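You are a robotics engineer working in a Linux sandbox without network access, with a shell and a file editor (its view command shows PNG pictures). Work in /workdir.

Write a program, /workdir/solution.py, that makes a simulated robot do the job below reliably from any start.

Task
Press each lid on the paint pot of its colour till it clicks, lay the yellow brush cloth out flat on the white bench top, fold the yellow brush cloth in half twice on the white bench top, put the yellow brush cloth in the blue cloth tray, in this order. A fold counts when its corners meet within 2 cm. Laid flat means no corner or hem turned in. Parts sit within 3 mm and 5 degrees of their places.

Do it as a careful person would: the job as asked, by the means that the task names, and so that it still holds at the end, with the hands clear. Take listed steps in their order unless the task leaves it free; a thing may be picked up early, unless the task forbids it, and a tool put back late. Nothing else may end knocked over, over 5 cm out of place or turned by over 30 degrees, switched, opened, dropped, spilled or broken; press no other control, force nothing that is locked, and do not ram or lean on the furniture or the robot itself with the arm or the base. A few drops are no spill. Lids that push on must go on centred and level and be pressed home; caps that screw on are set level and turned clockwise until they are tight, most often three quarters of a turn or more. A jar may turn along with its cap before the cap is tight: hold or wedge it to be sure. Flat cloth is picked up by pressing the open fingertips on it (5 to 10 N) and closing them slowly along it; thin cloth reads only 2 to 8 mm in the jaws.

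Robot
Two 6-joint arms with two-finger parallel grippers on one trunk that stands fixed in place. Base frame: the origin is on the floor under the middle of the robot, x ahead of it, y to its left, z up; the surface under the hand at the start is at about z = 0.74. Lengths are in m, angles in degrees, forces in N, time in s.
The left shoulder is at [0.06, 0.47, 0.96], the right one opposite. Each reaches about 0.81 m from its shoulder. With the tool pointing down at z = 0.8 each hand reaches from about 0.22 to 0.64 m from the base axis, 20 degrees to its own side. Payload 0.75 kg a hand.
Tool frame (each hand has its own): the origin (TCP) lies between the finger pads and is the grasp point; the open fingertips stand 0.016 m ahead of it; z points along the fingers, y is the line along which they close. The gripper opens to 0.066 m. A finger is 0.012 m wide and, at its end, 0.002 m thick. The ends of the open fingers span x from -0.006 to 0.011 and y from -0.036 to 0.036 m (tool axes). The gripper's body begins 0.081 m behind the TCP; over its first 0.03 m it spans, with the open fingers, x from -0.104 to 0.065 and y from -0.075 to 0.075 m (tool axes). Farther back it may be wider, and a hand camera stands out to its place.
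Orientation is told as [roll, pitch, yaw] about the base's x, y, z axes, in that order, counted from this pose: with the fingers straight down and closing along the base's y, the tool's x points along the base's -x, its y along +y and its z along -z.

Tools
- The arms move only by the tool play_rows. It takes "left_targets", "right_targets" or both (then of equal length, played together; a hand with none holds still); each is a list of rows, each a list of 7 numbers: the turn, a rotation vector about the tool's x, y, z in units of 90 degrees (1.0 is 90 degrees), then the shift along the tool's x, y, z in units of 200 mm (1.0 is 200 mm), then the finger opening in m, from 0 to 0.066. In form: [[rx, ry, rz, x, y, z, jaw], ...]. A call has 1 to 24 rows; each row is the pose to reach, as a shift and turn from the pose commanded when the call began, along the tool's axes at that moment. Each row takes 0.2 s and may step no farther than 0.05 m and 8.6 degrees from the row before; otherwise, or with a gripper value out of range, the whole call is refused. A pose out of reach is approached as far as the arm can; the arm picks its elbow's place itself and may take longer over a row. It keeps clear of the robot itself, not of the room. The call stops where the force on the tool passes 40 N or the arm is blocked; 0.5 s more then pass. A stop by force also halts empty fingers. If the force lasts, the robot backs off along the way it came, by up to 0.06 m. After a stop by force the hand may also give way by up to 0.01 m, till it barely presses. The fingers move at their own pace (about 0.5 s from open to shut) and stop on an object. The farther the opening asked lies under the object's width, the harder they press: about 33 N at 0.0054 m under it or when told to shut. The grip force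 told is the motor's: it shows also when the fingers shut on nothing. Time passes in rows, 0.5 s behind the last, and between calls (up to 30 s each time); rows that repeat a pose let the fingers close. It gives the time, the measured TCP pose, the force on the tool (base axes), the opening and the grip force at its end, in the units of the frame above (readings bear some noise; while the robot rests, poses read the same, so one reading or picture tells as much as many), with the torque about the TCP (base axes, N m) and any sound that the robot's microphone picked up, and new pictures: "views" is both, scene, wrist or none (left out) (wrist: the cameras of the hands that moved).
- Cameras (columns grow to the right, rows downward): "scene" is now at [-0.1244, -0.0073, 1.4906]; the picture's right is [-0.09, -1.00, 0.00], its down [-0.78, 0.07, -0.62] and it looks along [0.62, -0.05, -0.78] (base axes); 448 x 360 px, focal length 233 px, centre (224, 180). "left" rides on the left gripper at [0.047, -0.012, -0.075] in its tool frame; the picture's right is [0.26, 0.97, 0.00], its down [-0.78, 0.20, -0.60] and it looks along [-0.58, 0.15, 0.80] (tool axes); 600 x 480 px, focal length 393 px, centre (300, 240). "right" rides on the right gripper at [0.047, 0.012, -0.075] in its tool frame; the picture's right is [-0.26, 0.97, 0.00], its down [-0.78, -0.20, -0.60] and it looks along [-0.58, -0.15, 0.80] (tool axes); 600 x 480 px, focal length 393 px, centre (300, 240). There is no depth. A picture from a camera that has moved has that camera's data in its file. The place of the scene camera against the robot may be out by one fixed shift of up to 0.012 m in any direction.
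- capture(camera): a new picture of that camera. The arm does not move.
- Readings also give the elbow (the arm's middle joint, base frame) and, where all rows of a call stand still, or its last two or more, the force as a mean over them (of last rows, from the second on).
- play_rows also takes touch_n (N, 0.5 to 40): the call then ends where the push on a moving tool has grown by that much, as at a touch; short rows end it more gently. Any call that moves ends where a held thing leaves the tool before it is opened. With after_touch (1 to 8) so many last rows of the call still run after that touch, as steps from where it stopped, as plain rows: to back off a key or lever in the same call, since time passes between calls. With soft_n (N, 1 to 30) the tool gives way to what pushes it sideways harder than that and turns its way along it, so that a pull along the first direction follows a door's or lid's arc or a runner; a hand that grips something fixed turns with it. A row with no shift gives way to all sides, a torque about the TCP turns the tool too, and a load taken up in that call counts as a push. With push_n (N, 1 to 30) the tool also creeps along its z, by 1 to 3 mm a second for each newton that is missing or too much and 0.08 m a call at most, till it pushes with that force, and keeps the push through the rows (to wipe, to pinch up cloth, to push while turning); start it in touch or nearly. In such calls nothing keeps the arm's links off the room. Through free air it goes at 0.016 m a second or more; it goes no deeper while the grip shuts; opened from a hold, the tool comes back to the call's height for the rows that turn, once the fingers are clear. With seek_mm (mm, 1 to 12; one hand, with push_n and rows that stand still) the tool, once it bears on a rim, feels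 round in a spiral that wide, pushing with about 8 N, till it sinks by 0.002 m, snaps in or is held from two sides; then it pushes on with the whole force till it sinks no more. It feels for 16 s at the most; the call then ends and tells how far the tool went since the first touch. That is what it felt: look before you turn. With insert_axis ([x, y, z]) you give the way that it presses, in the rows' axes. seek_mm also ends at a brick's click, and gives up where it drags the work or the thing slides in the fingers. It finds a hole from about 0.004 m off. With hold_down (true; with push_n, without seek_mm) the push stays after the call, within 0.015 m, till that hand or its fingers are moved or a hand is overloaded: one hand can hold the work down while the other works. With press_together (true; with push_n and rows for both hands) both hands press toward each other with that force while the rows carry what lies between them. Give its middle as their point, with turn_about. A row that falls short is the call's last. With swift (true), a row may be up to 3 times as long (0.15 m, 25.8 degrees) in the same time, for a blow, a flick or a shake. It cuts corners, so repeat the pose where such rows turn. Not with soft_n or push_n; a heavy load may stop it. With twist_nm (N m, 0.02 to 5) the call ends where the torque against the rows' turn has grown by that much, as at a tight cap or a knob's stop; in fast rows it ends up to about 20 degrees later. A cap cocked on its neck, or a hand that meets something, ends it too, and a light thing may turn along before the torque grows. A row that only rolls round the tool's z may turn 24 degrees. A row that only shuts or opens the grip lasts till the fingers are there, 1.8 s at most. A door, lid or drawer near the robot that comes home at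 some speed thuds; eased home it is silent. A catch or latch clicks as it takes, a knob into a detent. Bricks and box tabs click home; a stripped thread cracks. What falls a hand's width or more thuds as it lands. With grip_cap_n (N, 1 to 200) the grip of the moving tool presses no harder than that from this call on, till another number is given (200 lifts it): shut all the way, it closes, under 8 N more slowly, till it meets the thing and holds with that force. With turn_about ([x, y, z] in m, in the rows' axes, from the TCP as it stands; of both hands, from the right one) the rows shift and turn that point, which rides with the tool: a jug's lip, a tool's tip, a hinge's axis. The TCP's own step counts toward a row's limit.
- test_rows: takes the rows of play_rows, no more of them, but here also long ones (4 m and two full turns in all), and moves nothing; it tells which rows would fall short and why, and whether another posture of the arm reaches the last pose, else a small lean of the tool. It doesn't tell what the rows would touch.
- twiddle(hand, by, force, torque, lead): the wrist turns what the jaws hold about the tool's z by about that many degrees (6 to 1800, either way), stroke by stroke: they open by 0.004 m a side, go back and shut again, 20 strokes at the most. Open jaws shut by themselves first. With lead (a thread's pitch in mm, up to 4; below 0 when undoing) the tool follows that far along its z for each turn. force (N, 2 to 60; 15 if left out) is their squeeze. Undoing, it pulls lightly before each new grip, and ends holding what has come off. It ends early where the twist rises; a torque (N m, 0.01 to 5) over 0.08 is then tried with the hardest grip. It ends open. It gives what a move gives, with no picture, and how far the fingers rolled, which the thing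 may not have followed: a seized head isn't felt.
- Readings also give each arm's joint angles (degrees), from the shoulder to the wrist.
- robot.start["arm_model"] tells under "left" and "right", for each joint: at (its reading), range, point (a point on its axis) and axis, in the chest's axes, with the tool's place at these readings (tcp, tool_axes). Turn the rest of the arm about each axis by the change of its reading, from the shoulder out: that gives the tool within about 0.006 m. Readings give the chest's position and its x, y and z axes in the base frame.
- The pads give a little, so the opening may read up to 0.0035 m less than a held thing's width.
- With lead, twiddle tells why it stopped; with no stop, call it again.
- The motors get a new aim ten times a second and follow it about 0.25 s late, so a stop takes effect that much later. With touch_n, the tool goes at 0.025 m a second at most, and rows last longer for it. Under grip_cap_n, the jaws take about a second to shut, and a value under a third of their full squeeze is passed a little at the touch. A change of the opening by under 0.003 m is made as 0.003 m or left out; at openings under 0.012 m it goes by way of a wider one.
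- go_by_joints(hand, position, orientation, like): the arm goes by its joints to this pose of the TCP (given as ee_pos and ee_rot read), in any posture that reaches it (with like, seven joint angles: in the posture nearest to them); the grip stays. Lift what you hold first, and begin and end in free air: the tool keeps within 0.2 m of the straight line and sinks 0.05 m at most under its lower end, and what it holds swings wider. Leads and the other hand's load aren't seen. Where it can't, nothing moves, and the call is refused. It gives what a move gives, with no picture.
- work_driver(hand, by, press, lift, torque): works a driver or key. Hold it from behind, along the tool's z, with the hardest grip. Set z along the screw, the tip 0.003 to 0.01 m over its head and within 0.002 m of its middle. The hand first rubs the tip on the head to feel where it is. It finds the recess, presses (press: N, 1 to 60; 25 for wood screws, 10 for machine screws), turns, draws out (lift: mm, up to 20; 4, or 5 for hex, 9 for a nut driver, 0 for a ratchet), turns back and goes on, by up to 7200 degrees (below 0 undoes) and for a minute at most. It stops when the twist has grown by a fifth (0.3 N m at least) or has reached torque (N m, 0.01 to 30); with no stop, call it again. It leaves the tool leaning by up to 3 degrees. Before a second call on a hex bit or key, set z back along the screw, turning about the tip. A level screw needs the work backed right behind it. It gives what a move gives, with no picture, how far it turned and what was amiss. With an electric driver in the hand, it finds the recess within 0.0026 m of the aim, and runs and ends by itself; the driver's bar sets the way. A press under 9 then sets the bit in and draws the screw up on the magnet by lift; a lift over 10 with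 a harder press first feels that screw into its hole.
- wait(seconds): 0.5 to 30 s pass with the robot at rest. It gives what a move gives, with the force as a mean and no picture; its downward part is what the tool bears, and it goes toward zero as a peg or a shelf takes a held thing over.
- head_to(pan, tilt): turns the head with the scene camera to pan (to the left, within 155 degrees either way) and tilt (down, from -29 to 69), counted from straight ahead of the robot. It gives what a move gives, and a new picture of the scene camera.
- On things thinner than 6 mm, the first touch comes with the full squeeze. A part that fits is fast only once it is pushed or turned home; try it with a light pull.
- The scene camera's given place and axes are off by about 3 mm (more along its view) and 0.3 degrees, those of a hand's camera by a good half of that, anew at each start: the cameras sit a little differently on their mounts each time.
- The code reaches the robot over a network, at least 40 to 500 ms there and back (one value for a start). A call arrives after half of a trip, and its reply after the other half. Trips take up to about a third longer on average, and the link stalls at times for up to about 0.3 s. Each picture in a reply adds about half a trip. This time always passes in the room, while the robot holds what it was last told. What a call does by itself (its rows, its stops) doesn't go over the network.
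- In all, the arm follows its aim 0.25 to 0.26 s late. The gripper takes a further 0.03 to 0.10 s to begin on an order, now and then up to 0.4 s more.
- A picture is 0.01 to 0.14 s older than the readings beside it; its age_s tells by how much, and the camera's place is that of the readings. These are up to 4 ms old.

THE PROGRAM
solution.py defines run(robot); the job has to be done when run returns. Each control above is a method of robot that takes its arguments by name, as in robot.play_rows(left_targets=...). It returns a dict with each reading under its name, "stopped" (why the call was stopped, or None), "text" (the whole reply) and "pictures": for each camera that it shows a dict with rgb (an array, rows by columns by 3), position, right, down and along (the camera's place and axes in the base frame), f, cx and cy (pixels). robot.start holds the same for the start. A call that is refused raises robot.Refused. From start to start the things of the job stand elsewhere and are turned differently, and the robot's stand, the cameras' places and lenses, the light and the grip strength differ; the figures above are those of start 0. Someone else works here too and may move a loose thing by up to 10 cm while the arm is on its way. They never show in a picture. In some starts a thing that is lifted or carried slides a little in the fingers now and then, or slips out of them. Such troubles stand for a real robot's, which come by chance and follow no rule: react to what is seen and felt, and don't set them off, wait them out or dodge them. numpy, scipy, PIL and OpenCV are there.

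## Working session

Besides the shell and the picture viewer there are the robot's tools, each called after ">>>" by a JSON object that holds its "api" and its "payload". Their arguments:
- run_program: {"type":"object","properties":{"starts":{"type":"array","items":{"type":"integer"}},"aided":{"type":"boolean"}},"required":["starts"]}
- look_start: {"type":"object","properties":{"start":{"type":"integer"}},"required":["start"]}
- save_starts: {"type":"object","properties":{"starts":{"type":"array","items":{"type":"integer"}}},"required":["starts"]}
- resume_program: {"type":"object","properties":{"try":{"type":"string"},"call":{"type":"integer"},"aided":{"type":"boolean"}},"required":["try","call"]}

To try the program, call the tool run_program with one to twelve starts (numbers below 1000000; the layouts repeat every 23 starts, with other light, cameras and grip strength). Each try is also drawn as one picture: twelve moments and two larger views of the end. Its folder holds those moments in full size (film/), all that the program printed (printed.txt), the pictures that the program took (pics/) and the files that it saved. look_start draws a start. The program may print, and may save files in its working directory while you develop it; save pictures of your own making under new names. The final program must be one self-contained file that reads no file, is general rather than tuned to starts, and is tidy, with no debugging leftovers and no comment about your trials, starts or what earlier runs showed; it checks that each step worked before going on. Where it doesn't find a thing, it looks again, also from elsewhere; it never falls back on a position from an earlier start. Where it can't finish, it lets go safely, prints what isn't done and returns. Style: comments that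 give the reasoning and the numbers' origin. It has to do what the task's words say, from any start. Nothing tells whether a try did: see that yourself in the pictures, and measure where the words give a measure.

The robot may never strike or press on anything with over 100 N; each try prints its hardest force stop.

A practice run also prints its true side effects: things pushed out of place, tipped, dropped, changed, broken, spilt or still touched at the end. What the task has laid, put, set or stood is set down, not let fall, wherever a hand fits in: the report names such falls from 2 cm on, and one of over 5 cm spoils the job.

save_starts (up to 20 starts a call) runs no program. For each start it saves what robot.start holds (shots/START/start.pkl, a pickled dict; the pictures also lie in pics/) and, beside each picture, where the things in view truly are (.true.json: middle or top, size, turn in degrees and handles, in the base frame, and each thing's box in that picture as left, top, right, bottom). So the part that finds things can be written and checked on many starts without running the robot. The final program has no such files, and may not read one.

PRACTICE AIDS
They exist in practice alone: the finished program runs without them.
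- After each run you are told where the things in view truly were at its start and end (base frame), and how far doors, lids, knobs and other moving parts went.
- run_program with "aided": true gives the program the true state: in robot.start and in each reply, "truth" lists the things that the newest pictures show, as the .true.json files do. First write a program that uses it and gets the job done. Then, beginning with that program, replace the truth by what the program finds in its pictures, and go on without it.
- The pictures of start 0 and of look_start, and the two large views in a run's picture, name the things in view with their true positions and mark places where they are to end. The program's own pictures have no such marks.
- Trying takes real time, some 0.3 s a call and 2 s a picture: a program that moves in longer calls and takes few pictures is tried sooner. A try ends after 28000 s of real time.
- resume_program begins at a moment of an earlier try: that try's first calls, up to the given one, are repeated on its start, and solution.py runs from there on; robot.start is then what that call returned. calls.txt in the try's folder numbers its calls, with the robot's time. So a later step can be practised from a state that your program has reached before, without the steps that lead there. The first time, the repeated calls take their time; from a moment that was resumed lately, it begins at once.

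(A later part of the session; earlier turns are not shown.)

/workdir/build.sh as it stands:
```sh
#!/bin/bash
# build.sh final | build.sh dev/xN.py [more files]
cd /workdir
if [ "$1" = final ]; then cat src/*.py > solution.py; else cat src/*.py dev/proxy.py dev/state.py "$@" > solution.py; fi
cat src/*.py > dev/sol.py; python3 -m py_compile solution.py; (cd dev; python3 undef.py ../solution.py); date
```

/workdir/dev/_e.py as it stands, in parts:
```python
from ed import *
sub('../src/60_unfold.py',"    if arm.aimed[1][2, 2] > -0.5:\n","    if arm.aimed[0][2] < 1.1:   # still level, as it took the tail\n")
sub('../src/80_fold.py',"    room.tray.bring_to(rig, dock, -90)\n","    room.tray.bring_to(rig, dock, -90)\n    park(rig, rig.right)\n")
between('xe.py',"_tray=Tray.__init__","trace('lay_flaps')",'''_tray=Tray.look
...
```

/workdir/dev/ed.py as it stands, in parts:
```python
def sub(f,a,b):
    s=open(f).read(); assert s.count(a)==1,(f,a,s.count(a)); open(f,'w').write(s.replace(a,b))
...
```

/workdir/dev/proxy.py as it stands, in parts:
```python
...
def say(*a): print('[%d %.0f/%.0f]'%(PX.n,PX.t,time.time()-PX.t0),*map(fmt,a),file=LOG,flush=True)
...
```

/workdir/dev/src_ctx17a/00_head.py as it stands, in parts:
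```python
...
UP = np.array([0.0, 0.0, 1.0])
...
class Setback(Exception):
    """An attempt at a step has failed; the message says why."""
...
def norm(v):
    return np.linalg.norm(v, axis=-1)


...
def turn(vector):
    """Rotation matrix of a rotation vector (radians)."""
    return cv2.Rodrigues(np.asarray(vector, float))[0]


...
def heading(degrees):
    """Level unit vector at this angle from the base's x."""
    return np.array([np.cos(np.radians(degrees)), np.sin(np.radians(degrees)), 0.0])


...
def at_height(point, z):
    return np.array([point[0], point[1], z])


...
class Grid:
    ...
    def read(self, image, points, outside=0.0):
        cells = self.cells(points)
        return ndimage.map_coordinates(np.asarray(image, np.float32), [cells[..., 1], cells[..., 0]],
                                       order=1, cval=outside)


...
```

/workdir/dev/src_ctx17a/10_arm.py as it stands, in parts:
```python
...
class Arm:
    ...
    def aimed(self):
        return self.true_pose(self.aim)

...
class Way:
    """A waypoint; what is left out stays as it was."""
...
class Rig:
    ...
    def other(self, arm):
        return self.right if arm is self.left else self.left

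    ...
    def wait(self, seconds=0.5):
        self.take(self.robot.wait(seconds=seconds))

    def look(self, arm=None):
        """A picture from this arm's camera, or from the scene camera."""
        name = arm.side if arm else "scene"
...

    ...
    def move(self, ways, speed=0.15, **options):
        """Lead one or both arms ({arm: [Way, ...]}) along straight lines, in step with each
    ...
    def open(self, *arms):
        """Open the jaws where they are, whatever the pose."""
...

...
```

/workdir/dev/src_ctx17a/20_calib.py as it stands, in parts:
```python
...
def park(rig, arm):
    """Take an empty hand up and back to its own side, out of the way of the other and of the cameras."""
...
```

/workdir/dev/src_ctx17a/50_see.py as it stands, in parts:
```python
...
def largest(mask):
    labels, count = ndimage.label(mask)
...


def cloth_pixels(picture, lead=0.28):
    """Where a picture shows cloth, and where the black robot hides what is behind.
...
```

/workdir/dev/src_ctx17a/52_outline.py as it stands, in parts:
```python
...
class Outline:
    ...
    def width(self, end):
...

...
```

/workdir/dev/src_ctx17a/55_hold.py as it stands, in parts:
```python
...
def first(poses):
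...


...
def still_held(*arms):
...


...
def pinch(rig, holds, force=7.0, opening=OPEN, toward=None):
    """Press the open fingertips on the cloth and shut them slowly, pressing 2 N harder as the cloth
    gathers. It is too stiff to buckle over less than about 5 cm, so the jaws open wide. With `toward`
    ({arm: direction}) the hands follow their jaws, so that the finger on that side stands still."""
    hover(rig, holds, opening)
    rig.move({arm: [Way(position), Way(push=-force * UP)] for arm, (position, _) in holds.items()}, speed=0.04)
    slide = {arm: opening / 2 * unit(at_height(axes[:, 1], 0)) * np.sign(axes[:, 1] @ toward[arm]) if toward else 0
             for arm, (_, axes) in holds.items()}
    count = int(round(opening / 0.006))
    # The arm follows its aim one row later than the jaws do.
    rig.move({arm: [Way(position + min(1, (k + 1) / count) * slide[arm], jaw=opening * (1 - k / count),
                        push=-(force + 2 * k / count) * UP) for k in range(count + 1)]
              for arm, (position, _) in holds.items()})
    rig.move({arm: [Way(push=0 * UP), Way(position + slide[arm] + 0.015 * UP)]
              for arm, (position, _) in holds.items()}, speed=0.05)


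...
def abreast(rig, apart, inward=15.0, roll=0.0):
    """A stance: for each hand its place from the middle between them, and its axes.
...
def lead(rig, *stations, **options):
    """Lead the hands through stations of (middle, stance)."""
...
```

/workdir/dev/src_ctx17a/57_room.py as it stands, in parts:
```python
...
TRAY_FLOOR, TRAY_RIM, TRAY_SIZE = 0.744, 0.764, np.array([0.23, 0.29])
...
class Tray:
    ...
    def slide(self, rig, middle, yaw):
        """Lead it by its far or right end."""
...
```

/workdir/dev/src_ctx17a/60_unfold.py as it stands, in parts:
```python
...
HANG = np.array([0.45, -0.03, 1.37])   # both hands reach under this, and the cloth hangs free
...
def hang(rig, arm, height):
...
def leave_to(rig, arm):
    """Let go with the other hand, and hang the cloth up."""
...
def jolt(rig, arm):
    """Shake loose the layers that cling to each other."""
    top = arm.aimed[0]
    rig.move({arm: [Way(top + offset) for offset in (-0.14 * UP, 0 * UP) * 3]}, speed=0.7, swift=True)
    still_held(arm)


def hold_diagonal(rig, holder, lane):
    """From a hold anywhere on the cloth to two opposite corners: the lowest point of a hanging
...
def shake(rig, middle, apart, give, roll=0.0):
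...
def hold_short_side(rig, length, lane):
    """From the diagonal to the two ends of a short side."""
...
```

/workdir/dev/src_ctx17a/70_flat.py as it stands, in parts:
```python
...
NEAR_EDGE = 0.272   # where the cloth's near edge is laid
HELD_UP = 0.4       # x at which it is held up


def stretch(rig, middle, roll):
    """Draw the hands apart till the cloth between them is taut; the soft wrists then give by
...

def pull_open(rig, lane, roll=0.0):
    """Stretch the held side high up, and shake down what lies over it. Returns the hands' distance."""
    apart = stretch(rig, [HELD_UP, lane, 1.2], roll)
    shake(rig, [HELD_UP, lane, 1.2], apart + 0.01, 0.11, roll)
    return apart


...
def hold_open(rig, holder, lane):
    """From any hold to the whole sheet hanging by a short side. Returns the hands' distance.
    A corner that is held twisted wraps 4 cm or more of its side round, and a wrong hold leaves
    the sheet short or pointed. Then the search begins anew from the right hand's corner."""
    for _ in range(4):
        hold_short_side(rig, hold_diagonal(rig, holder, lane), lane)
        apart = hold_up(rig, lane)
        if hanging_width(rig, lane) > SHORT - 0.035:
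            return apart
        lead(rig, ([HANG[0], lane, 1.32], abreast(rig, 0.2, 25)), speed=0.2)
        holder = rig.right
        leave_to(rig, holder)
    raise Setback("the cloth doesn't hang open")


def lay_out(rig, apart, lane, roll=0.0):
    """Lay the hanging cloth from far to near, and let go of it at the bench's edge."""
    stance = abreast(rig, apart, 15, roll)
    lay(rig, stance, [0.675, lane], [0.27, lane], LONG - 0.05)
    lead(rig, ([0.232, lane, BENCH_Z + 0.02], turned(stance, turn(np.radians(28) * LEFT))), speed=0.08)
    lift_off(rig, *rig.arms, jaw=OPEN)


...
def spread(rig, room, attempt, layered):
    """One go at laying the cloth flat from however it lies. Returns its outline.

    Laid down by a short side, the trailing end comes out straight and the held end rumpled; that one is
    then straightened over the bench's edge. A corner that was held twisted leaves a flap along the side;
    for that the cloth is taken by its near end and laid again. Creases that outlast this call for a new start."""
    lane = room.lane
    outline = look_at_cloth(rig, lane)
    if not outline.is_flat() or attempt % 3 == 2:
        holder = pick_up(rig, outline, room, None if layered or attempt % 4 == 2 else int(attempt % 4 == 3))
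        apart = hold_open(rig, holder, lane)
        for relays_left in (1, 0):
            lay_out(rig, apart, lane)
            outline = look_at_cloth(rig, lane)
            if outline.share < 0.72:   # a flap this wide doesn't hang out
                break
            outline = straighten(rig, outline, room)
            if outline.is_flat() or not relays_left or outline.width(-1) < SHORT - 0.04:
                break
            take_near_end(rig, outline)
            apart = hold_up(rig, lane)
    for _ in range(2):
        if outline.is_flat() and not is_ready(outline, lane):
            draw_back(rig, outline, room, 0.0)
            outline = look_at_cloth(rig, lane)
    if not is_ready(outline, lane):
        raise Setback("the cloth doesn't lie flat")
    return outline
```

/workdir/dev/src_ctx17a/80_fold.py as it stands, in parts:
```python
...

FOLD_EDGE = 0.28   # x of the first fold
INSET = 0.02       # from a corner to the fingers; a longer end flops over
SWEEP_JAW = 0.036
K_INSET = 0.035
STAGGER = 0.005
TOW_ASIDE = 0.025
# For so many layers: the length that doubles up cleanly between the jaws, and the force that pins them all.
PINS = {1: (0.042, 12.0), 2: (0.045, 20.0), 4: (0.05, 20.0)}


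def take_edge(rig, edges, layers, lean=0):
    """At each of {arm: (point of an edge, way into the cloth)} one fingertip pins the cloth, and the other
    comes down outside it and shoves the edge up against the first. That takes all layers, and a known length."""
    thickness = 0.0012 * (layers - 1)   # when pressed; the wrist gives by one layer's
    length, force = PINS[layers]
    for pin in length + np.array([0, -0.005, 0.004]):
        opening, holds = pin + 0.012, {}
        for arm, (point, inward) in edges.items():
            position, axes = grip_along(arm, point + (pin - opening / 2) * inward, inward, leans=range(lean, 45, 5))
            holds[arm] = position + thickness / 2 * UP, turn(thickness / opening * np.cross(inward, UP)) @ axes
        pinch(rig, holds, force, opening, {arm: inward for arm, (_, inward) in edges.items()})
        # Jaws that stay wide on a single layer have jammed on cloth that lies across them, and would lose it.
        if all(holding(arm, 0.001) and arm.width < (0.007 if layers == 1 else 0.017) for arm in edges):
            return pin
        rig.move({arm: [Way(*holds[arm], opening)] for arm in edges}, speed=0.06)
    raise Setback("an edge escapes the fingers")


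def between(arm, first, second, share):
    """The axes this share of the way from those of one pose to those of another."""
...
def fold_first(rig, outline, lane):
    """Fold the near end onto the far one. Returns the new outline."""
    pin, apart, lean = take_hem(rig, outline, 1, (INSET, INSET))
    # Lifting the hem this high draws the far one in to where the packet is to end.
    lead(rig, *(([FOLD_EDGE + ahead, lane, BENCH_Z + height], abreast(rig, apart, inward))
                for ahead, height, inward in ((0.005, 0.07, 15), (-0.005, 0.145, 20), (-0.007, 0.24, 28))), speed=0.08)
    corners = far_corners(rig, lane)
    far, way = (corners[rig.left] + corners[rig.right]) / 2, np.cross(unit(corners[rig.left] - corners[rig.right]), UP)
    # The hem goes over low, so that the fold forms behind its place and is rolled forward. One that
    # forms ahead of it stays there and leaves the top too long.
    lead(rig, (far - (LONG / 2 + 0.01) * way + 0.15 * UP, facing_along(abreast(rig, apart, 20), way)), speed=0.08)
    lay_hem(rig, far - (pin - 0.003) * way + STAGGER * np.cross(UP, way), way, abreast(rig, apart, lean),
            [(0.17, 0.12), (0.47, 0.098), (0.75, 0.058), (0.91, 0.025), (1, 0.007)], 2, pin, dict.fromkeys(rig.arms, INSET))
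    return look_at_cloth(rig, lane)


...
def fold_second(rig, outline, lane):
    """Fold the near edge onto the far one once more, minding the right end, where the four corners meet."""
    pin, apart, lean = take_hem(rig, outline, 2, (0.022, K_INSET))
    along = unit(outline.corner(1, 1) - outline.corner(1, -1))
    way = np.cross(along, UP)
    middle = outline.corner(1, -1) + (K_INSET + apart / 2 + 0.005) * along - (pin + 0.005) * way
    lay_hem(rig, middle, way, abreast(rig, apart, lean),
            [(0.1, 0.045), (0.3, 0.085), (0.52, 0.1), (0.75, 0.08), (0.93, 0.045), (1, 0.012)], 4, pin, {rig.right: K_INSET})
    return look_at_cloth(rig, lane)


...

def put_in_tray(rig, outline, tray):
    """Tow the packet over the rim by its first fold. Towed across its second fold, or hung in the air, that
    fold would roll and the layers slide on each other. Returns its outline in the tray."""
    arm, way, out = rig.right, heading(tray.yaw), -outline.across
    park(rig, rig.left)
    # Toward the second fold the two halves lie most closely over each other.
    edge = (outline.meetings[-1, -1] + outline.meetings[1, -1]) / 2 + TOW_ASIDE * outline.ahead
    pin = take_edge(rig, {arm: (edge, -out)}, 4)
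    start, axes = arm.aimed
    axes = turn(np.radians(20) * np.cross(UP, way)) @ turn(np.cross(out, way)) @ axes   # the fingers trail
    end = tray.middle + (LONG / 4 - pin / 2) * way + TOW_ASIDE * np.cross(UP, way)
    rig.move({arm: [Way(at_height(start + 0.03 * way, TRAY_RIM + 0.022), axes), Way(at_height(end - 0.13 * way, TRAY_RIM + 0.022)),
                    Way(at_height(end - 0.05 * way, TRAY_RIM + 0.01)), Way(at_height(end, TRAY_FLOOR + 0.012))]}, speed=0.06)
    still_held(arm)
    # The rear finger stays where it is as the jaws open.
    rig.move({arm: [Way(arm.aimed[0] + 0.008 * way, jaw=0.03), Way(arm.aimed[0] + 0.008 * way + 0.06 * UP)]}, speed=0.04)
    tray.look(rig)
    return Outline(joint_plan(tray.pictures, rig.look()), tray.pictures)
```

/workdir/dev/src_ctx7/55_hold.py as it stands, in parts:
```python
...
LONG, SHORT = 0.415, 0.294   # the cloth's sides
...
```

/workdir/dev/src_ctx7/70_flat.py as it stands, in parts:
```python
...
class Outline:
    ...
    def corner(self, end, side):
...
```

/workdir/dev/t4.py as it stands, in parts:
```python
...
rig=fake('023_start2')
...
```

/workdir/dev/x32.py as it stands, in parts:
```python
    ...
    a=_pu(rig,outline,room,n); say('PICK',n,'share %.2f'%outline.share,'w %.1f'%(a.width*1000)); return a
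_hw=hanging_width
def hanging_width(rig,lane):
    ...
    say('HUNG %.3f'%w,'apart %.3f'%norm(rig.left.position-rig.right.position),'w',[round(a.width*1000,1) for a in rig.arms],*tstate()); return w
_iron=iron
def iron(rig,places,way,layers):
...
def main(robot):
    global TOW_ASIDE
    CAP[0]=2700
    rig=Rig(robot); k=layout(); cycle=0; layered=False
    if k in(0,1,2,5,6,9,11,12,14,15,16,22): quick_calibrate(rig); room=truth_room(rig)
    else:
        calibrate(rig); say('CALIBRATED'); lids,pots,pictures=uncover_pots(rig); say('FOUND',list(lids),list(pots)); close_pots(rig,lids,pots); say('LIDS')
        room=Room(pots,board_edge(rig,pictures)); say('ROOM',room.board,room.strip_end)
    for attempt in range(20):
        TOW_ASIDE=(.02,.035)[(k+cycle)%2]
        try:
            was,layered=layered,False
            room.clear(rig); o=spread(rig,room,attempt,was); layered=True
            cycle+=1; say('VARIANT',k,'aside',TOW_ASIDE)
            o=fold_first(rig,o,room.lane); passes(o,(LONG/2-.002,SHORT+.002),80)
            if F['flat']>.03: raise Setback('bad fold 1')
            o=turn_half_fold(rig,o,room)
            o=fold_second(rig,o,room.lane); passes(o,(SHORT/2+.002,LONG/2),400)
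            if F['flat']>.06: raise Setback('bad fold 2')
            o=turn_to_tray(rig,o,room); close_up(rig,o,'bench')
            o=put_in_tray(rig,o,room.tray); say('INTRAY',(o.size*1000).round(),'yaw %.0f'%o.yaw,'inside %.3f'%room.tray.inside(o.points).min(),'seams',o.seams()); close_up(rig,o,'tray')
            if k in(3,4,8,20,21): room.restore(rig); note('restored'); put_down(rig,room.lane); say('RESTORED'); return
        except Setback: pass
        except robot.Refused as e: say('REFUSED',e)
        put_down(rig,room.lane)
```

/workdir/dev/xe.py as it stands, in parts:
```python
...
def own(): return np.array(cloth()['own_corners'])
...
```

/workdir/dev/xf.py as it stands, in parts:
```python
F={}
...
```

```bash
cd /workdir/dev && python3 calls.py 047_start1 66 71 | cut -c1-330; python3 calls.py 047_start2 174 179 | cut -c1-330; sed -n '/^class Rig/,$p' ../src/10_arm.py
```

```text
66 play 3 t140 l p[0.448 0.019 1.329] e[-2. -1. -1.] l70 y-49 w1.8 F[-2. 2. -4.] r p[ 0.447 -0.191 1.332] e[-3. -1. 2.] l52 y36 w66.0 F[-3. -3. -6.] 
67 play 13 t144 l p[0.448 0.019 1.33 ] e[-2. -1. -0.] l70 y-49 w1.8 F[-3. 2. -5.] r p[ 0.36 -0.299 1.201] e[0. 1. 1.] l8 y0 w66.0 F[-0. 1. 1.] 
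68 play 14 t148 l p[ 0.447 -0.035 1.363] e[-3. -5. -7.] l87 y-52 w1.8 F[ 0. -4. 0.] r p[ 0.36 -0.299 1.201] e[0. 1. 1.] l8 y0 w66.0 F[-0. 0. 1.] 
69 go_b 0 t150 l p[ 0.447 -0.035 1.364] e[-3. -5. -6.] l87 y-52 w1.8 F[ 4. -3. 1.] r p[ 0.322 -0.418 1.022] e[2. 2. 2.] l0 y0 w66.0 F[3. 1. 1.] 
70 play 8 t155 l p[ 0.447 -0.033 1.24 ] e[0. 0. 0.] l87 y-52 w1.8 F[ 4. -5. 1.] r p[ 0.321 -0.419 1.021] e[1. 1. 1.] l0 y0 w66.0 F[2. 1. 2.] 
71 go_b 0 t157 l p[ 0.33 -0.083 1.233] e[0. 2. 3.] l55 y-64 w1.8 F[-3. 7. -5.] r p[ 0.321 -0.419 1.021] e[1. 1. 1.] l0 y0 w66.0 F[2. 1. 1.] 
174 play 4 t351 l p[0.29 0.037 0.764] e[-0. 3. -2.] l24 y-83 w56.8 F[-1. 1. -1.] r p[ 0.306 -0.089 0.766] e[-0. 0. -1.] l25 y98 w56.8 F[0. 1. 0.] 
175 play 4 t353 l p[0.29 0.035 0.766] e[ 0. 1. -0.] l25 y-83 w56.8 F[ 0. -0. -0.] r p[ 0.307 -0.09 0.766] e[ 1. 0. -0.] l25 y98 w56.8 F[-0. 0. -0.] 
176 play 12 t356 l p[0.291 0.035 0.746] e[ 1. 1. -1.] l24 y-84 w56.8 F[ 4. -8. 14.] r p[ 0.305 -0.091 0.745] e[-1. -1. -1.] l24 y101 w56.0 F[ 1. 8. 16.] 
177 play 12 t358 l p[0.292 0.034 0.746] e[0. 0. 0.] l24 y-86 w28.8 F[ 2. -0. 3.] r p[ 0.303 -0.09 0.745] e[0. 0. 0.] l23 y102 w29.6 F[ 1. -0. 3.] stopped in row 5 (right hand): the force on the tool passed its limit at 40 N (the readings are from after the stop); the commanded pose is now the measured one
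178 play 23 t363 l p[ 0.461 -0.013 0.819] e[-19. -28. 19.] l22 y-93 w2.4 F[ 2. -10. -0.] r p[ 0.468 -0.16 0.812] e[-12. 25. 12.] l22 y92 w2.4 F[-1. 8. 0.] 
179 play 3 t365 l p[0.483 0.011 0.816] e[ 3. -4. 16.] l21 y-90 w66.0 F[ 1. -1. -0.] r p[ 0.484 -0.185 0.811] e[ 4. 0. 11.] l21 y90 w66.0 F[1. 1. 0.] 
class Rig:
    """The robot, moved and read in true base coordinates."""

    def __init__(self, robot):
        self.robot = robot
        self.left, self.right = self.arms = [Arm(side, robot.start) for side in ("left", "right")]
        self.reply = robot.start
        self.heard = ""

    def other(self, arm):
        return self.right if arm is self.left else self.left

    def take(self, reply):
        self.reply = reply
        self.heard += str(reply.get("heard", ""))
        for arm in self.arms:
            arm.read(reply)
        return reply

    def wait(self, seconds=0.5):
        self.take(self.robot.wait(seconds=seconds))

    def look(self, arm=None):
        """A picture from this arm's camera, or from the scene camera."""
        name = arm.side if arm else "scene"
        return Picture(self.robot.capture(camera=name)["pictures"][name], arm)

    def swing(self, arm, position, axes):
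        """Go by the joints, through free air. This also tells exactly what is commanded."""
        position = np.asarray(position, float)
        axes = arm.leaned_to_reach(position, axes)
        q = None if axes is None else arm.joints_for(position, axes)
        if q is None:
            raise Setback("a pose is out of reach")
        self.swing_to(arm, q, 2)

    def keep_apart(self, paths):
        """The robot lets its hands run into each other, so their paths ({arm: joints}) are checked here."""
        steps = max(map(len, paths.values()))
        poses = [[arm.aimed] + [arm.true_pose(q) for q in paths[arm]] if arm in paths else [arm.aimed] * (steps + 1)
                 for arm in self.arms]
        gaps = [gap(*pair) for pair in zip(*poses)]
        if min(gaps) < min(0.004, gaps[0] - 0.002):
            raise Setback("the hands would touch each other")

    def swing_to(self, arm, q, halvings):
        self.keep_apart({arm: np.linspace(arm.aim, q, 20)})
        command = arm.command_for(q)
        like = np.zeros(7)
        like[JOINTS] = np.degrees(q)
        try:
            self.take(self.robot.go_by_joints(hand=arm.side, position=command[0].tolist(),
                                              orientation=reading_from_axes(command[1]).tolist(), like=like.tolist()))
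        except self.robot.Refused as refusal:
            if not halvings:
                raise Setback(str(refusal)) from refusal
            # A wide arc is refused for straying from the straight line; its halves stray less.
            self.swing_to(arm, (arm.aim + q) / 2, halvings - 1)
            self.swing_to(arm, q, halvings - 1)
        arm.aim, arm.command, arm.push = q, command, np.zeros(3)

    def move(self, ways, speed=0.15, **options):
        """Lead one or both arms ({arm: [Way, ...]}) along straight lines, in step with each
        other; a hand leans outward where it must to reach."""
        rows = {arm: [] for arm in ways}
        joints = {arm: arm.aim for arm in ways}
        moving = {arm: np.zeros(6) for arm in ways}
        state = {arm: arm.as_numbers(*arm.aimed, arm.jaw, arm.push) for arm in ways}
        for leg in zip(*ways.values()):
            goal = {arm: arm.as_numbers(way.position, way.axes, way.jaw, way.push, state[arm])
                    for arm, way in zip(ways, leg)}
            change = np.abs([goal[arm] - state[arm] for arm in ways])
            # A row lasts 0.2 s. It turns by 6 degrees and adds 3 N at most; in slow moves the
            # jaws go 6 mm a row.
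            count = int(np.ceil(max(norm(change[:, :3]).max() / (0.2 * speed), norm(change[:, 3:7]).max() / 0.105,
                                    change[:, 7].max() / 0.006 * (speed < 0.1), change[:, 8:].max() / 3, 0.5)))
            for arm in ways:
                for now in np.linspace(state[arm], goal[arm], count + 1)[1:]:
                    axes = arm.leaned_to_reach(now[:3], turn(now[3:6]) @ turn(now[6] * UP) @ FINGERS_DOWN)
                    q = None if axes is None else arm.joints_for(now[:3], axes, joints[arm])
                    if q is None:
                        raise Setback("a pose is out of reach")
                    # Friction turns round within about 0.15 degrees of a joint's movement.
                    moving[arm] = np.clip(moving[arm] + (q - joints[arm]) / np.radians(0.15), -1, 1)
                    joints[arm] = q
                    rows[arm].append((arm.command_for(q, moving[arm], now[8:]), now[7], q, now[8:]))
            state = goal
        self.keep_apart({arm: [row[2] for row in played] for arm, played in rows.items()})
        # Let the arm catch up, then drop the friction allowance, or it would creep on.
        for arm, played in rows.items():
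            _, jaw, q, push = played[-1]
            played += [played[-1], (arm.command_for(q, 0.0, push), jaw, q, push)]
        self.play(rows, **options)

    def play(self, rows, **options):
        """Play rows of (commanded pose, jaw, aimed joints, push), 24 to a call."""
        while any(rows.values()):
            rows = self.within_limits(rows, 3 if options.get("swift") else 1)
            targets = {}
            for arm, played in rows.items():
                origin, frame = arm.command
                targets[arm.side + "_targets"] = [
                    [*(turn_vector(frame.T @ axes) / (np.pi / 2)).tolist(),
                     *(frame.T @ (position - origin) / 0.2).tolist(), float(np.clip(jaw, 0, OPEN))]
                    for (position, axes), jaw, _, _ in played[:24]]
            reply = self.take(self.robot.play_rows(**targets, **options))
            # A call also ends when the fingers lose touch with something. That is no reason to
            # stay there; what they hold is told by their opening afterwards.
            lost = re.search(r"row (\d+).*left the tool", reply["stopped"] or "")
            done = int(lost[1]) if lost else 24
            for arm, played in rows.items():
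                arm.command, arm.jaw, arm.aim, arm.push = played[:done][-1]
                if reply["stopped"]:
                    arm.command = arm.forward(arm.q)
            if not lost and (reply["stopped"] or "out of reach" in reply["text"]):
                for arm in rows:
                    arm.aim, arm.command, arm.push = arm.q.copy(), arm.forward(arm.q), np.zeros(3)
                raise Setback(reply["stopped"] or "an arm couldn't follow its path")
            rows = {arm: played[min(done, len(played) - bool(lost)):] for arm, played in rows.items()}

    @staticmethod
    def within_limits(rows, factor):
        """Split rows that would step farther than the 0.05 m and 8.6 degrees allowed."""
        out = {arm: [] for arm in rows}
        before = {arm: arm.command for arm in rows}
        for step in zip(*rows.values()):
            change = {arm: (row[0][0] - before[arm][0], turn_vector(before[arm][1].T @ row[0][1]))
                      for arm, row in zip(rows, step)}
            count = int(max(max(norm(shift) / 0.049, np.degrees(norm(twist)) / 8.4)
                            for shift, twist in change.values()) / factor) + 1
            for arm, row in zip(rows, step):
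                (position, axes), (shift, twist) = before[arm], change[arm]
                out[arm] += [((position + shift * k / count, axes @ turn(twist * k / count)), *row[1:])
                             for k in range(1, count + 1)]
                before[arm] = row[0]
        return out

    def go(self, arm, position=None, axes=None, jaw=None, push=None, **options):
        self.move({arm: [Way(position, axes, jaw, push)]}, **options)

    def open(self, *arms):
        """Open the jaws where they are, whatever the pose."""
        self.play({arm: [(arm.command, OPEN, arm.aim, np.zeros(3))] * 3 for arm in arms})

    def shift(self, arm, vector, **options):
        self.go(arm, arm.aimed[0] + np.asarray(vector), **options)

    def rise(self, arm, height, **options):
        if arm.aimed[0][2] < height - 0.001:
            self.go(arm, at_height(arm.aimed[0], height), **options)

    def travel(self, arm, position, axes, height, jaw=None, speed=0.15):
        """Up to `height` at least, across, and down to `position`."""
        start = arm.aimed[0]
        self.move({arm: [Way(at_height(start, max(height, start[2]))),
                                Way(at_height(position, max(height, position[2])), axes, jaw), Way(position)]}, speed)

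    def settle(self, *arms, within=0.001):
        """Nudge joints that friction has left short of their aim."""
        for _ in range(3):
            if all(norm(arm.position - arm.aimed[0]) < within for arm in arms):
                return
            rows = {}
            for arm in arms:
                moving = np.clip((arm.aim - arm.q) / np.radians(0.12), -1.15, 1.15)
                rows[arm] = [(arm.command_for(arm.aim, share * moving), arm.jaw, arm.aim, np.zeros(3))
                             for share in (1, 1, 1, 0)]
            self.play(rows)
```

```bash
cd /workdir && python3 - <<'E'
import sys; sys.path.insert(0,'dev')
from ed import *
f='src/80_fold.py'
between(f,"FOLD_EDGE = 0.28","def take_edge",'''FOLD_EDGE = 0.28   # x of the first fold
INSET = 0.02       # from a corner to the fingers; a longer end flops over
K_INSET = 0.035    # the same where all four corners meet, which should stay free of the fingers' crease
SWEEP_JAW = 0.036  # opening that frees a doubled edge
# For so many layers: how far inside the edge the inner and the outer fingertip land, so that the cloth between
# them doubles up cleanly, and the force that pins them all. An edge of four would ride up a finger outside it.
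PINS = {1: (0.042, -0.012, 12.0), 2: (0.045, -0.012, 20.0), 4: (0.068, 0.008, 20.0)}


''')
sub(f,'''one fingertip pins the cloth, and the other
    comes down outside it and shoves the edge up against the first.''','''one fingertip pins the cloth, and the other
    shoves the edge up against the first.''')
sub(f,'''    thickness = 0.0012 * (layers - 1)   # when pressed; the wrist gives by one layer's
    length, force = PINS[layers]''','''    thickness = min(0.0012 * (layers - 1), 0.002)   # the step between the fingertips, less what the wrist gives
    length, outer, force = PINS[layers]''')
sub(f,"opening, holds = pin + 0.012, {}","opening, holds = pin - outer, {}")
sub(f,"far - (pin - 0.003) * way + STAGGER * np.cross(UP, way)","far - (pin - 0.01) * way + 0.003 * np.cross(UP, way)")
sub(f,"(K_INSET + apart / 2 + 0.005) * along","(K_INSET + apart / 2 + 0.003) * along")
between(f,"def put_in_tray","    # The rear finger stays",'''def put_in_tray(rig, outline, tray):
    """Tow the packet over the rim by its first fold. Towed across its second fold, or hung in the air, that
    fold would roll and the layers slide on each other. Returns its outline in the tray."""
    arm, way, out = rig.right, heading(tray.yaw), -outline.across
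    park(rig, rig.left)
    aside = 0.007 * np.cross(UP, way)   # the second fold drags a little more than the open side
    pin = take_edge(rig, {arm: ((outline.meetings[-1, -1] + outline.meetings[1, -1]) / 2 + aside, -out)}, 4)
    axes = turn(np.radians(20) * np.cross(UP, way)) @ turn(np.cross(out, way)) @ arm.aimed[1]   # the fingers trail
    rim, end = tray.middle - TRAY_SIZE[1] / 2 * way + aside, tray.middle + (LONG / 4 - pin + 0.016) * way + aside
    # The front corners droop by up to 4 cm, and would catch on the rim and be folded under.
    path = [(rim - 0.05 * way, TRAY_RIM + 0.052), (rim + 0.01 * way, TRAY_RIM + 0.052), (rim + 0.06 * way, TRAY_RIM + 0.02),
            (end - 0.04 * way, TRAY_RIM + 0.01), (end, TRAY_FLOOR + 0.012)]
    rig.move({arm: [Way(at_height(point, height), axes) for point, height in path]}, speed=0.06)
    still_held(arm)
''')
f='src/55_hold.py'
sub(f,'''    # The arm follows its aim one row later than the jaws do.
    rig.move({arm: [Way(position + min(1, (k + 1) / count) * slide[arm], jaw=opening * (1 - k / count),
                        push=-(force + 2 * k / count) * UP) for k in range(count + 1)]
              for arm, (position, _) in holds.items()})
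    rig.move({arm: [Way(push=0 * UP), Way(position + slide[arm] + 0.015 * UP)]''','''    # The arm follows its aim one row later than the jaws do. Should friction add up to the
    # robot's force limit, the jaws shut the rest of the way without pressing.
    with suppress(Setback):
        rig.move({arm: [Way(position + min(1, (k + 1) / count) * slide[arm], jaw=opening * (1 - k / count),
                            push=-(force + 2 * k / count) * UP) for k in range(count + 1)]
                  for arm, (position, _) in holds.items()})
    rig.move({arm: [Way(jaw=0.0, push=0 * UP), Way(position + slide[arm] + 0.015 * UP)]''')
f='src/60_unfold.py'
sub(f,'''    top = arm.aimed[0]
    rig.move({arm: [Way(top + offset) for offset in (-0.14 * UP, 0 * UP) * 3]}, speed=0.7, swift=True)
    still_held(arm)''','''    with suppress(Setback):   # near the end of its reach the arm may fall behind, which does no harm
        rig.move({arm: [Way(HANG - depth * UP) for depth in (0.15, 0.01) * 3]}, speed=0.7, swift=True)
    hang(rig, arm, HANG[2])''')
f='src/70_flat.py'
between(f,"def pull_open","def lay_out",'''def pull_open(rig, lane, roll):
    """Stretch the held side high up, and shake down what lies over it. Returns the hands' distance."""
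    apart = stretch(rig, [HELD_UP, lane, 1.2], roll)
    shake(rig, [HELD_UP, lane, 1.2], apart + 0.01, 0.11, roll)
    return apart


def hanging_widths(rig, lane):
    """The widths of the cloth that is held up, from 0.1 to 0.28 m under the hands."""
    rig.wait(1)
    picture = rig.look()
    ys, zs = np.meshgrid(lane + np.arange(-0.25, 0.25, 0.002), np.arange(0.92, 1.1, 0.01))
    pixels = picture.pixels(np.dstack([np.full_like(ys, HELD_UP), ys, zs])).astype(np.float32)
    cloth = cv2.remap(largest(cloth_pixels(picture)[0]).astype(np.float32), pixels, None, cv2.INTER_LINEAR)
    return cloth.sum(1) * 0.002


def hold_up(rig, lane):
    """Hold up the side that the hands have by its ends. A corner that is held twisted wraps 5 cm or more of
    its side round, so the left hand is rolled till the sheet shows its width. Returns the hands'
    distance and that roll, or None if the sheet stays narrow."""
    lead(rig, ([HELD_UP, lane, 0.98], abreast(rig, 0.18, 25)), speed=0.2)
    for roll in ROLLS:
        apart = pull_open(rig, lane, roll)
        widths = hanging_widths(rig, lane)
        if widths.min() > SHORT - 0.044:
            return apart, roll
        if np.median(widths) < 0.6 * SHORT:   # short or pointed: these aren't the ends of a short side
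            break
    return None


def hold_open(rig, holder, lane):
    """From any hold to the whole sheet hanging by a short side; where that fails, the search begins
    anew from the right hand's corner. Returns the hands' distance and the left one's roll."""
    for _ in range(4):
        hold_short_side(rig, hold_diagonal(rig, holder, lane), lane)
        hold = hold_up(rig, lane)
        if hold:
            return hold
        lead(rig, ([HANG[0], lane, 1.32], abreast(rig, 0.2, 25)), speed=0.2)
        holder = rig.right
        leave_to(rig, holder)
    raise Setback("the cloth doesn't hang open")


''')
sub(f,"def lay_out(rig, apart, lane, roll=0.0):","def lay_out(rig, lane, apart, roll):")
sub(f,"        apart = hold_open(rig, holder, lane)","        hold = hold_open(rig, holder, lane)")
sub(f,"lay_out(rig, apart, lane)","lay_out(rig, lane, *hold)")
sub(f,"            apart = hold_up(rig, lane)\n","            hold = hold_up(rig, lane) or (pull_open(rig, lane, 0), 0)\n")
sub(f,"HELD_UP = 0.4       # x at which it is held up\n","HELD_UP = 0.4       # x at which it is held up\nROLLS = (0, 90, 180, -60)   # of the left hand; rolled farther, it couldn't lay the cloth down\n")
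E
grep -n "def look_from" -A14 src/*.py | cut -d- -f3- | head -20; cd dev; python3 v17.py 6 .04 lr '047_start1:(above|open|short)(bench|tray)' '047_start11:(above|open|short)(bench|tray)' '047_start20:(above|open|short)(bench|tray)' '047_start8:(above|open|short)(bench|tray)'
```

```text
src/20_calib.py:115:def look_from(rig, arm, poses):
    """Pictures from those of the poses that the hand can get to."""
    pictures = []
    rig.rise(arm, 0.9)
    for pose in poses:
        try:
            rig.swing(arm, *pose)
        except Setback:
            continue
        rig.wait()
        pictures.append(rig.look(arm))
    return pictures


def calibrate(rig):
```

View /workdir/dev/a.png

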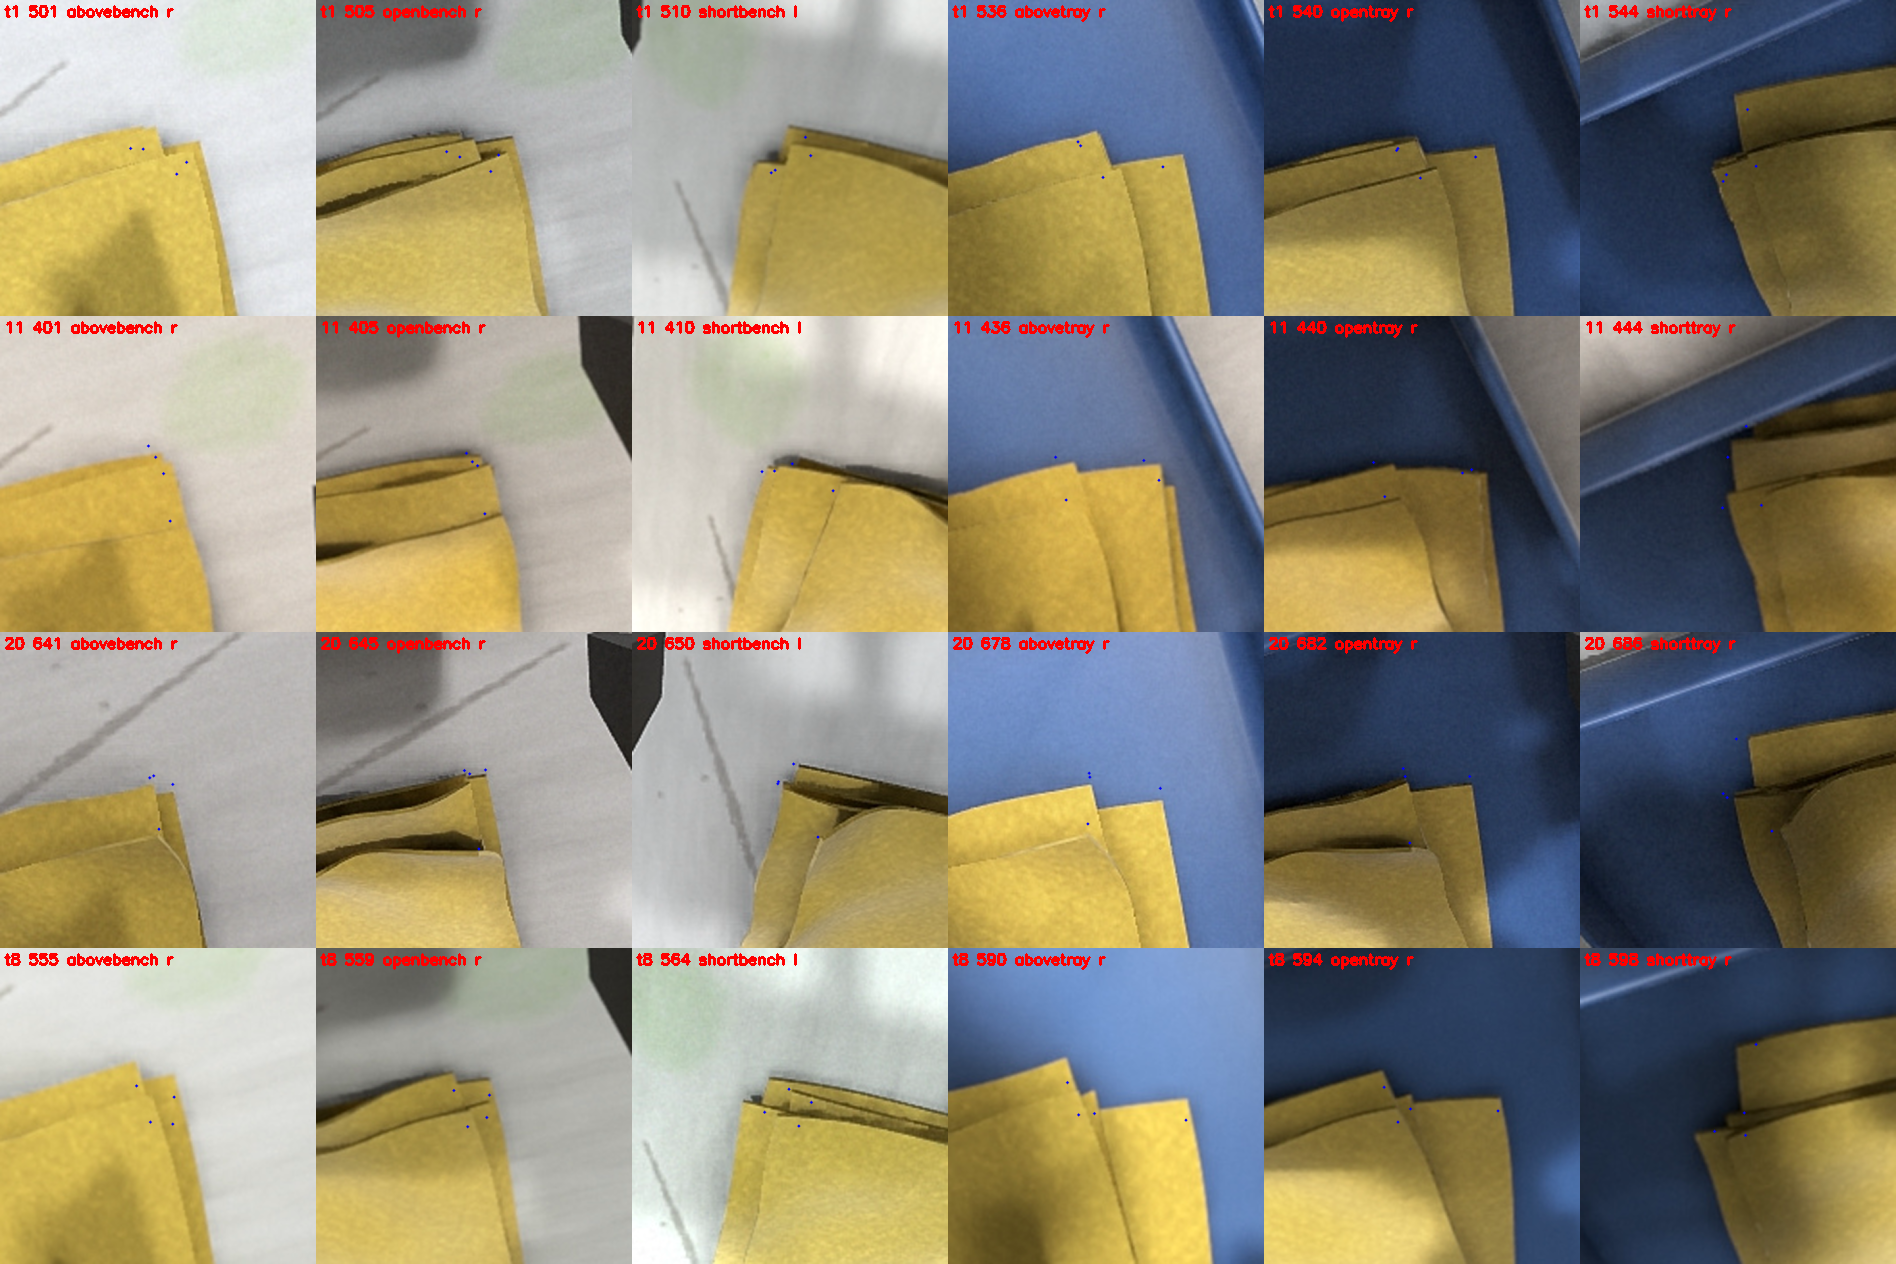

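```bash
cd /workdir && python3 - <<'E'
import sys; sys.path.insert(0,'dev')
from ed import *
between('dev/xf.py',"_hw=hanging_width","_iron=iron",'''_hw=hanging_widths
def hanging_widths(rig,lane):
    PX.tag='hanging'; w=_hw(rig,lane); PX.tag=''; o=own(); k=np.argsort(o[:,2])
    say('HUNG roll',F.get('roll'),'min %.0f med %.0f'%(w.min()*1000,np.median(w)*1000),'bot %.0f'%(norm(o[k[0]]-o[k[1]])*1000),'dx %.0f'%(1000*(o[k[:2]][np.argmax(o[k[:2],1]),0]-o[k[:2]][np.argmin(o[k[:2],1]),0])),'w',[round(a.width*1000,1) for a in rig.arms]); return w
_po=pull_open
def pull_open(rig,lane,roll):
    F['roll']=roll; return _po(rig,lane,roll)
''')
s=open('dev/x32.py').read()
s=s.replace("    global TOW_ASIDE\n","").replace("        TOW_ASIDE=(.02,.035)[(k+cycle)%2]\n","").replace(",'aside',TOW_ASIDE","")
open('dev/x34.py','w').write(s)
E
cat dev/t4.py | head -60; ./build.sh dev/trace.py dev/cache.py dev/xe.py dev/xf.py dev/xu.py dev/x34.py | grep -v long
```

```text
from fake import *
from lay2 import things,rect as trect
import sol,sys,traceback
rig=fake('023_start2')
rig.settle=lambda *a,**k:0
def swing_to(arm,q,h):
    rig.keep_apart({arm:np.linspace(arm.aim,q,20)}); arm.aim=arm.q=q
rig.swing_to=swing_to
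worst=[99,9,9]
def play(rows,**k):
    for a,r in rows.items():
        a.command,a.jaw,a.aim,a.push=r[-1]; a.q=a.aim; a.width=.002 if a.jaw==0 else a.jaw
        p=[np.degrees(x[2][4]) for x in r]; worst[0]=min(worst[0],min(np.abs(p)))
        for x in r:
            p,ax=a.true_pose(x[2]); b=p+BODY@ax.T; worst[2]=min(worst[2],(balls(p,ax)[2:,2]-BALLS[2:,3]).min())
            if not np.all((b[:,0]>ROBOT_FRONT)|(b[:,2]>ROBOT_FRONT_TOP)): print('BODY',a.side,p.round(3)); break
    worst[1]=min(worst[1],gap(rig.left.aimed,rig.right.aimed))
rig.play=play
def filled(corners):
    return cv2.fillPoly(np.zeros(PLAN.shape,np.uint8),[np.round(PLAN.cells(corners)).astype(np.int32)],1)>0
def corners(x0,x1,y,w,yaw=0):
    c=np.array([(x0+x1)/2,y,0]); return np.array([c+i*heading(yaw)*(x1-x0)/2+j*heading(yaw+90)*w/2 for i,j in((1,1),(1,-1),(-1,-1),(-1,1))])
def rect(*a): return Outline(filled(corners(*a)))
def home():
    for a in rig.arms: a.aim=a.q=a.joints_for(np.array([.38,y+a.sign*.3,1.04]),side_on(a,-10)); a.jaw=OPEN
res=[]
def T(name,f):
    home(); worst[:]=99,9,9
    try:
        f()
        if worst[0]<12 or worst[1]<.008 or worst[2]<.783: res.append('%s p%.0f g%.3f b%.3f'%(name,*worst))
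    except Setback as e: res.append('%s FAIL %s %s'%(name,str(e)[:22],' '.join('%s:%d'%(x.name,x.lineno) for x in traceback.extract_tb(e.__traceback__)[2:4])))
def shut(*arms):
    for a in arms or rig.arms: a.jaw=0;a.width=.002
S={}
class Pic: pass
rig.look=lambda a=None:(S.setdefault('looks',[]).append(a),Pic())[1]
sol.box_in=lambda *a:S['tray']
sol.cloth_plan=lambda *a,**k:(S['mask'],None)
def lac(r,l):
    rig.move({arm:[Way(at_height(arm.aimed[0],max(arm.aimed[0][2],.9)),jaw=OPEN)] for arm in rig.arms})
    for arm in sorted(rig.arms,key=lambda arm:-arm.sign*(arm.aimed[0][1]-l)): rig.swing(arm,[.38,l+arm.sign*.3,1.04],side_on(arm,-10))
    return S['next']
sol.look_at_cloth=lac
def tail(r,arm):
    h=r.other(arm); t=h.position-S['L'][0]*UP; return ((arm.position,unit(t-arm.position)),True) if abs(t[2]-.915)<.16 else (None,False)
sol.sight_tail=tail
_tt=sol.take_tail
def tt(*a):
    r=_tt(*a); S['L'].pop(0); return r
sol.take_tail=tt
_ca=sol.far_corners; VIEWS=[]
def ca(r,lane):
    c=_ca(r,lane)
    for a in r.arms:
        p,ax=a.aimed; cam=p+ax@[.047,-.012*a.sign,-.091]; C=ax@np.array([[.26*a.sign,.97,0],[-.78,.2*a.sign,-.6],[-.58,.15*a.sign,.8]]).T
        def px(P): l=(P-cam)@C; return (l[...,:2]/l[...,2:].clip(.001)*393+[300,240]).clip(-3000,3000).astype(np.int32)
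        VIEWS.append([px(c[r.other(a)]+d).tolist() for d in ([0,0,0],[.03,0,0],[0,.03,0],[0,-.03,0])])
    return c
sol.far_corners=ca
undefined main in run
unused: ['JOB', 'builtins', 'close_up', 'layout', 'os', 'quick_calibrate', 'resumed', 'tag', 'truth_line', 'truth_room']
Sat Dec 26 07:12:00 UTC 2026Traceback (most recent call last):
  File "<stdin>", line 3, in <module>
  File "/workdir/dev/ed.py", line 4, in between
    s=open(f).read(); i=s.index(a); j=s.index(b,i) if b else len(s); open(f,'w').write(s[:i]+new+s[j:])
                        ~~~~~~~^^^
ValueError: substring not found
cat: dev/x34.py: No such file or directory
```

```bash
cd /workdir && grep -n "_hw\|_iron" dev/x*.py | cut -c1-80; python3 - <<'E'
import sys; sys.path.insert(0,'dev')
from ed import *
s=open('dev/x32.py').read()
s=s.replace("    global TOW_ASIDE\n","").replace("        TOW_ASIDE=(.02,.035)[(k+cycle)%2]\n","").replace(",'aside',TOW_ASIDE","")
open('dev/x34.py','w').write(s)
between('dev/x34.py',"_hw=hanging_width","_iron=iron",'''_hw=hanging_widths
def hanging_widths(rig,lane):
    PX.tag='hanging'; w=_hw(rig,lane); PX.tag=''; o=own(); k=np.argsort(o[:,2])
    say('HUNG roll',F.get('roll'),'min %.0f med %.0f'%(w.min()*1000,np.median(w)*1000),'bot %.0f'%(norm(o[k[0]]-o[k[1]])*1000),'dx %.0f'%(1000*(o[k[:2]][np.argmax(o[k[:2],1]),0]-o[k[:2]][np.argmin(o[k[:2],1]),0])),'w',[round(a.width*1000,1) for a in rig.arms]); return w
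_po=pull_open
def pull_open(rig,lane,roll):
    F['roll']=roll; return _po(rig,lane,roll)
''')
E
sed -n '60,200p' dev/t4.py; ./build.sh dev/trace.py dev/cache.py dev/xe.py dev/xf.py dev/xu.py dev/x34.py | grep -v long
```

```text
dev/x28.py:5:_hw=hanging_width
dev/x28.py:7:    PX.tag='hanging'; w=_hw(rig,lane); PX.tag=''
dev/x28.py:9:_iron=iron
dev/x28.py:11:    note('rolled'); _iron(rig,places,way,layers)
dev/x32.py:5:_hw=hanging_width
dev/x32.py:7:    PX.tag='hanging'; w=_hw(rig,lane); PX.tag=''
dev/x32.py:9:_iron=iron
dev/x32.py:11:    note('rolled'); _iron(rig,places,way,layers)
sol.far_corners=ca
_sl=Tray.slide
def sl(t,r,m,yaw):
    _sl(t,r,m,yaw); S['tray']=trect(dict(top=t.middle,centre=t.middle,yaw=yaw+90,size=[.23,.29]))
Tray.slide=sl
for s in map(int,sys.argv[1:]):
    res.clear(); Tt=things(s); t=dict(Tt['cloth tray']); t['size']=[.23,.29]; S['tray']=trect(t); st=Tt['paint pot strip']
    pots={c:Round(POT,np.array(st['centre'])+[0,0,.017]+k*.0595*heading(st['yaw'])) for c,k in zip(COLOURS,(-1.5,-.5,.5,1.5))}
    room=Room(pots,trect(Tt['paint pot board'])[:,1].min()); y=-.05
    def clear():
        sol.measure_lid=lambda r,a,c,g:(look_aslant(r,a,g.top,a.outward(g.top)+np.array([10,40,70,100])),look_aslant(r,a,g.top,a.outward(g.top)-np.array([60,40,90,20])),g)[2]
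        def fr(g,*a): g.score=1; return g
        sol.fit_round=fr; sol.centre_round=fr; sol.holds_lid=lambda a:True
        room.clear(rig)
    T('clear',clear); y=room.lane
    for yaw in(-5,0,5):
        S['next']=rect(.27,.48,y,.298); S['mask']=filled(corners(.2,.49,y,.295,yaw))
        T('f1 %d'%yaw,lambda:fold_first(rig,rect(.272,.687,y,.295,yaw),y))
        c=min(room.left-.004,.095)-.112
        for dx in(-.015,0.02):
            T('turn %d %.2f'%(yaw,dx),lambda:turn_half_fold(rig,rect(.268+dx,.48+dx,y+.01,.298,yaw),room))
        for dx,dy in((-.006,0),(.012,-.015)):
            T('f2 %d %.2f'%(yaw,dx),lambda:fold_second(rig,rect(.272+dx,.567+dx,c+dy,.208,yaw+3),y))
        T('dock %d'%yaw,lambda:turn_to_tray(rig,rect(.415,.57,c,.21,yaw+6),room))
        sol.joint_plan=lambda *a:filled(corners(.35,.5,-.45,.21))
        T('tray %d'%yaw,lambda:put_in_tray(rig,rect(.354+yaw*.002,.507+yaw*.002,y-.068,.21,yaw),room.tray))
        if s: continue
        T('lay',lambda:(take_near_end(rig,rect(.272,.687,y,.295,yaw)),lay_out(rig,hold_up(rig,y),y)))
        T('edge',lambda:straighten(rig,rect(.22,.61,y,.295,yaw),room))
    for a in rig.arms*(s==0):
      for L in([.3,.46],[.25,.46],[.2,.46],[.13,.46]):
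        S['L']=list(L); T('diag'+a.side[0]+str(L[0]),lambda:(park(rig,rig.other(a)),rig.go(a,[.4,-.05,.8],facing(a,[.4,-.05])),shut(a),hold_diagonal(rig,a,y)))
    if s==0: T('leave',lambda:(take_near_end(rig,rect(.272,.687,y,.295,0)),hold_up(rig,y),lead(rig,([HANG[0],y,1.32],abreast(rig,.2,25)),speed=.2),leave_to(rig,rig.right)))
    for a in rig.arms: T('down1',lambda:(shut(a),put_down(rig,y)))
    T('down2',lambda:(shut(),put_down(rig,y))); T('restore',lambda:room.restore(rig))
    print(s,'lane %.3f left %.3f'%(y,room.left),'strip',room.strip_shift.round(3),*res,sep=' | ')

unused: ['JOB', 'builtins', 'os', 'resumed', 'tag', 'truth_line']
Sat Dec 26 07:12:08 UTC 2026
```

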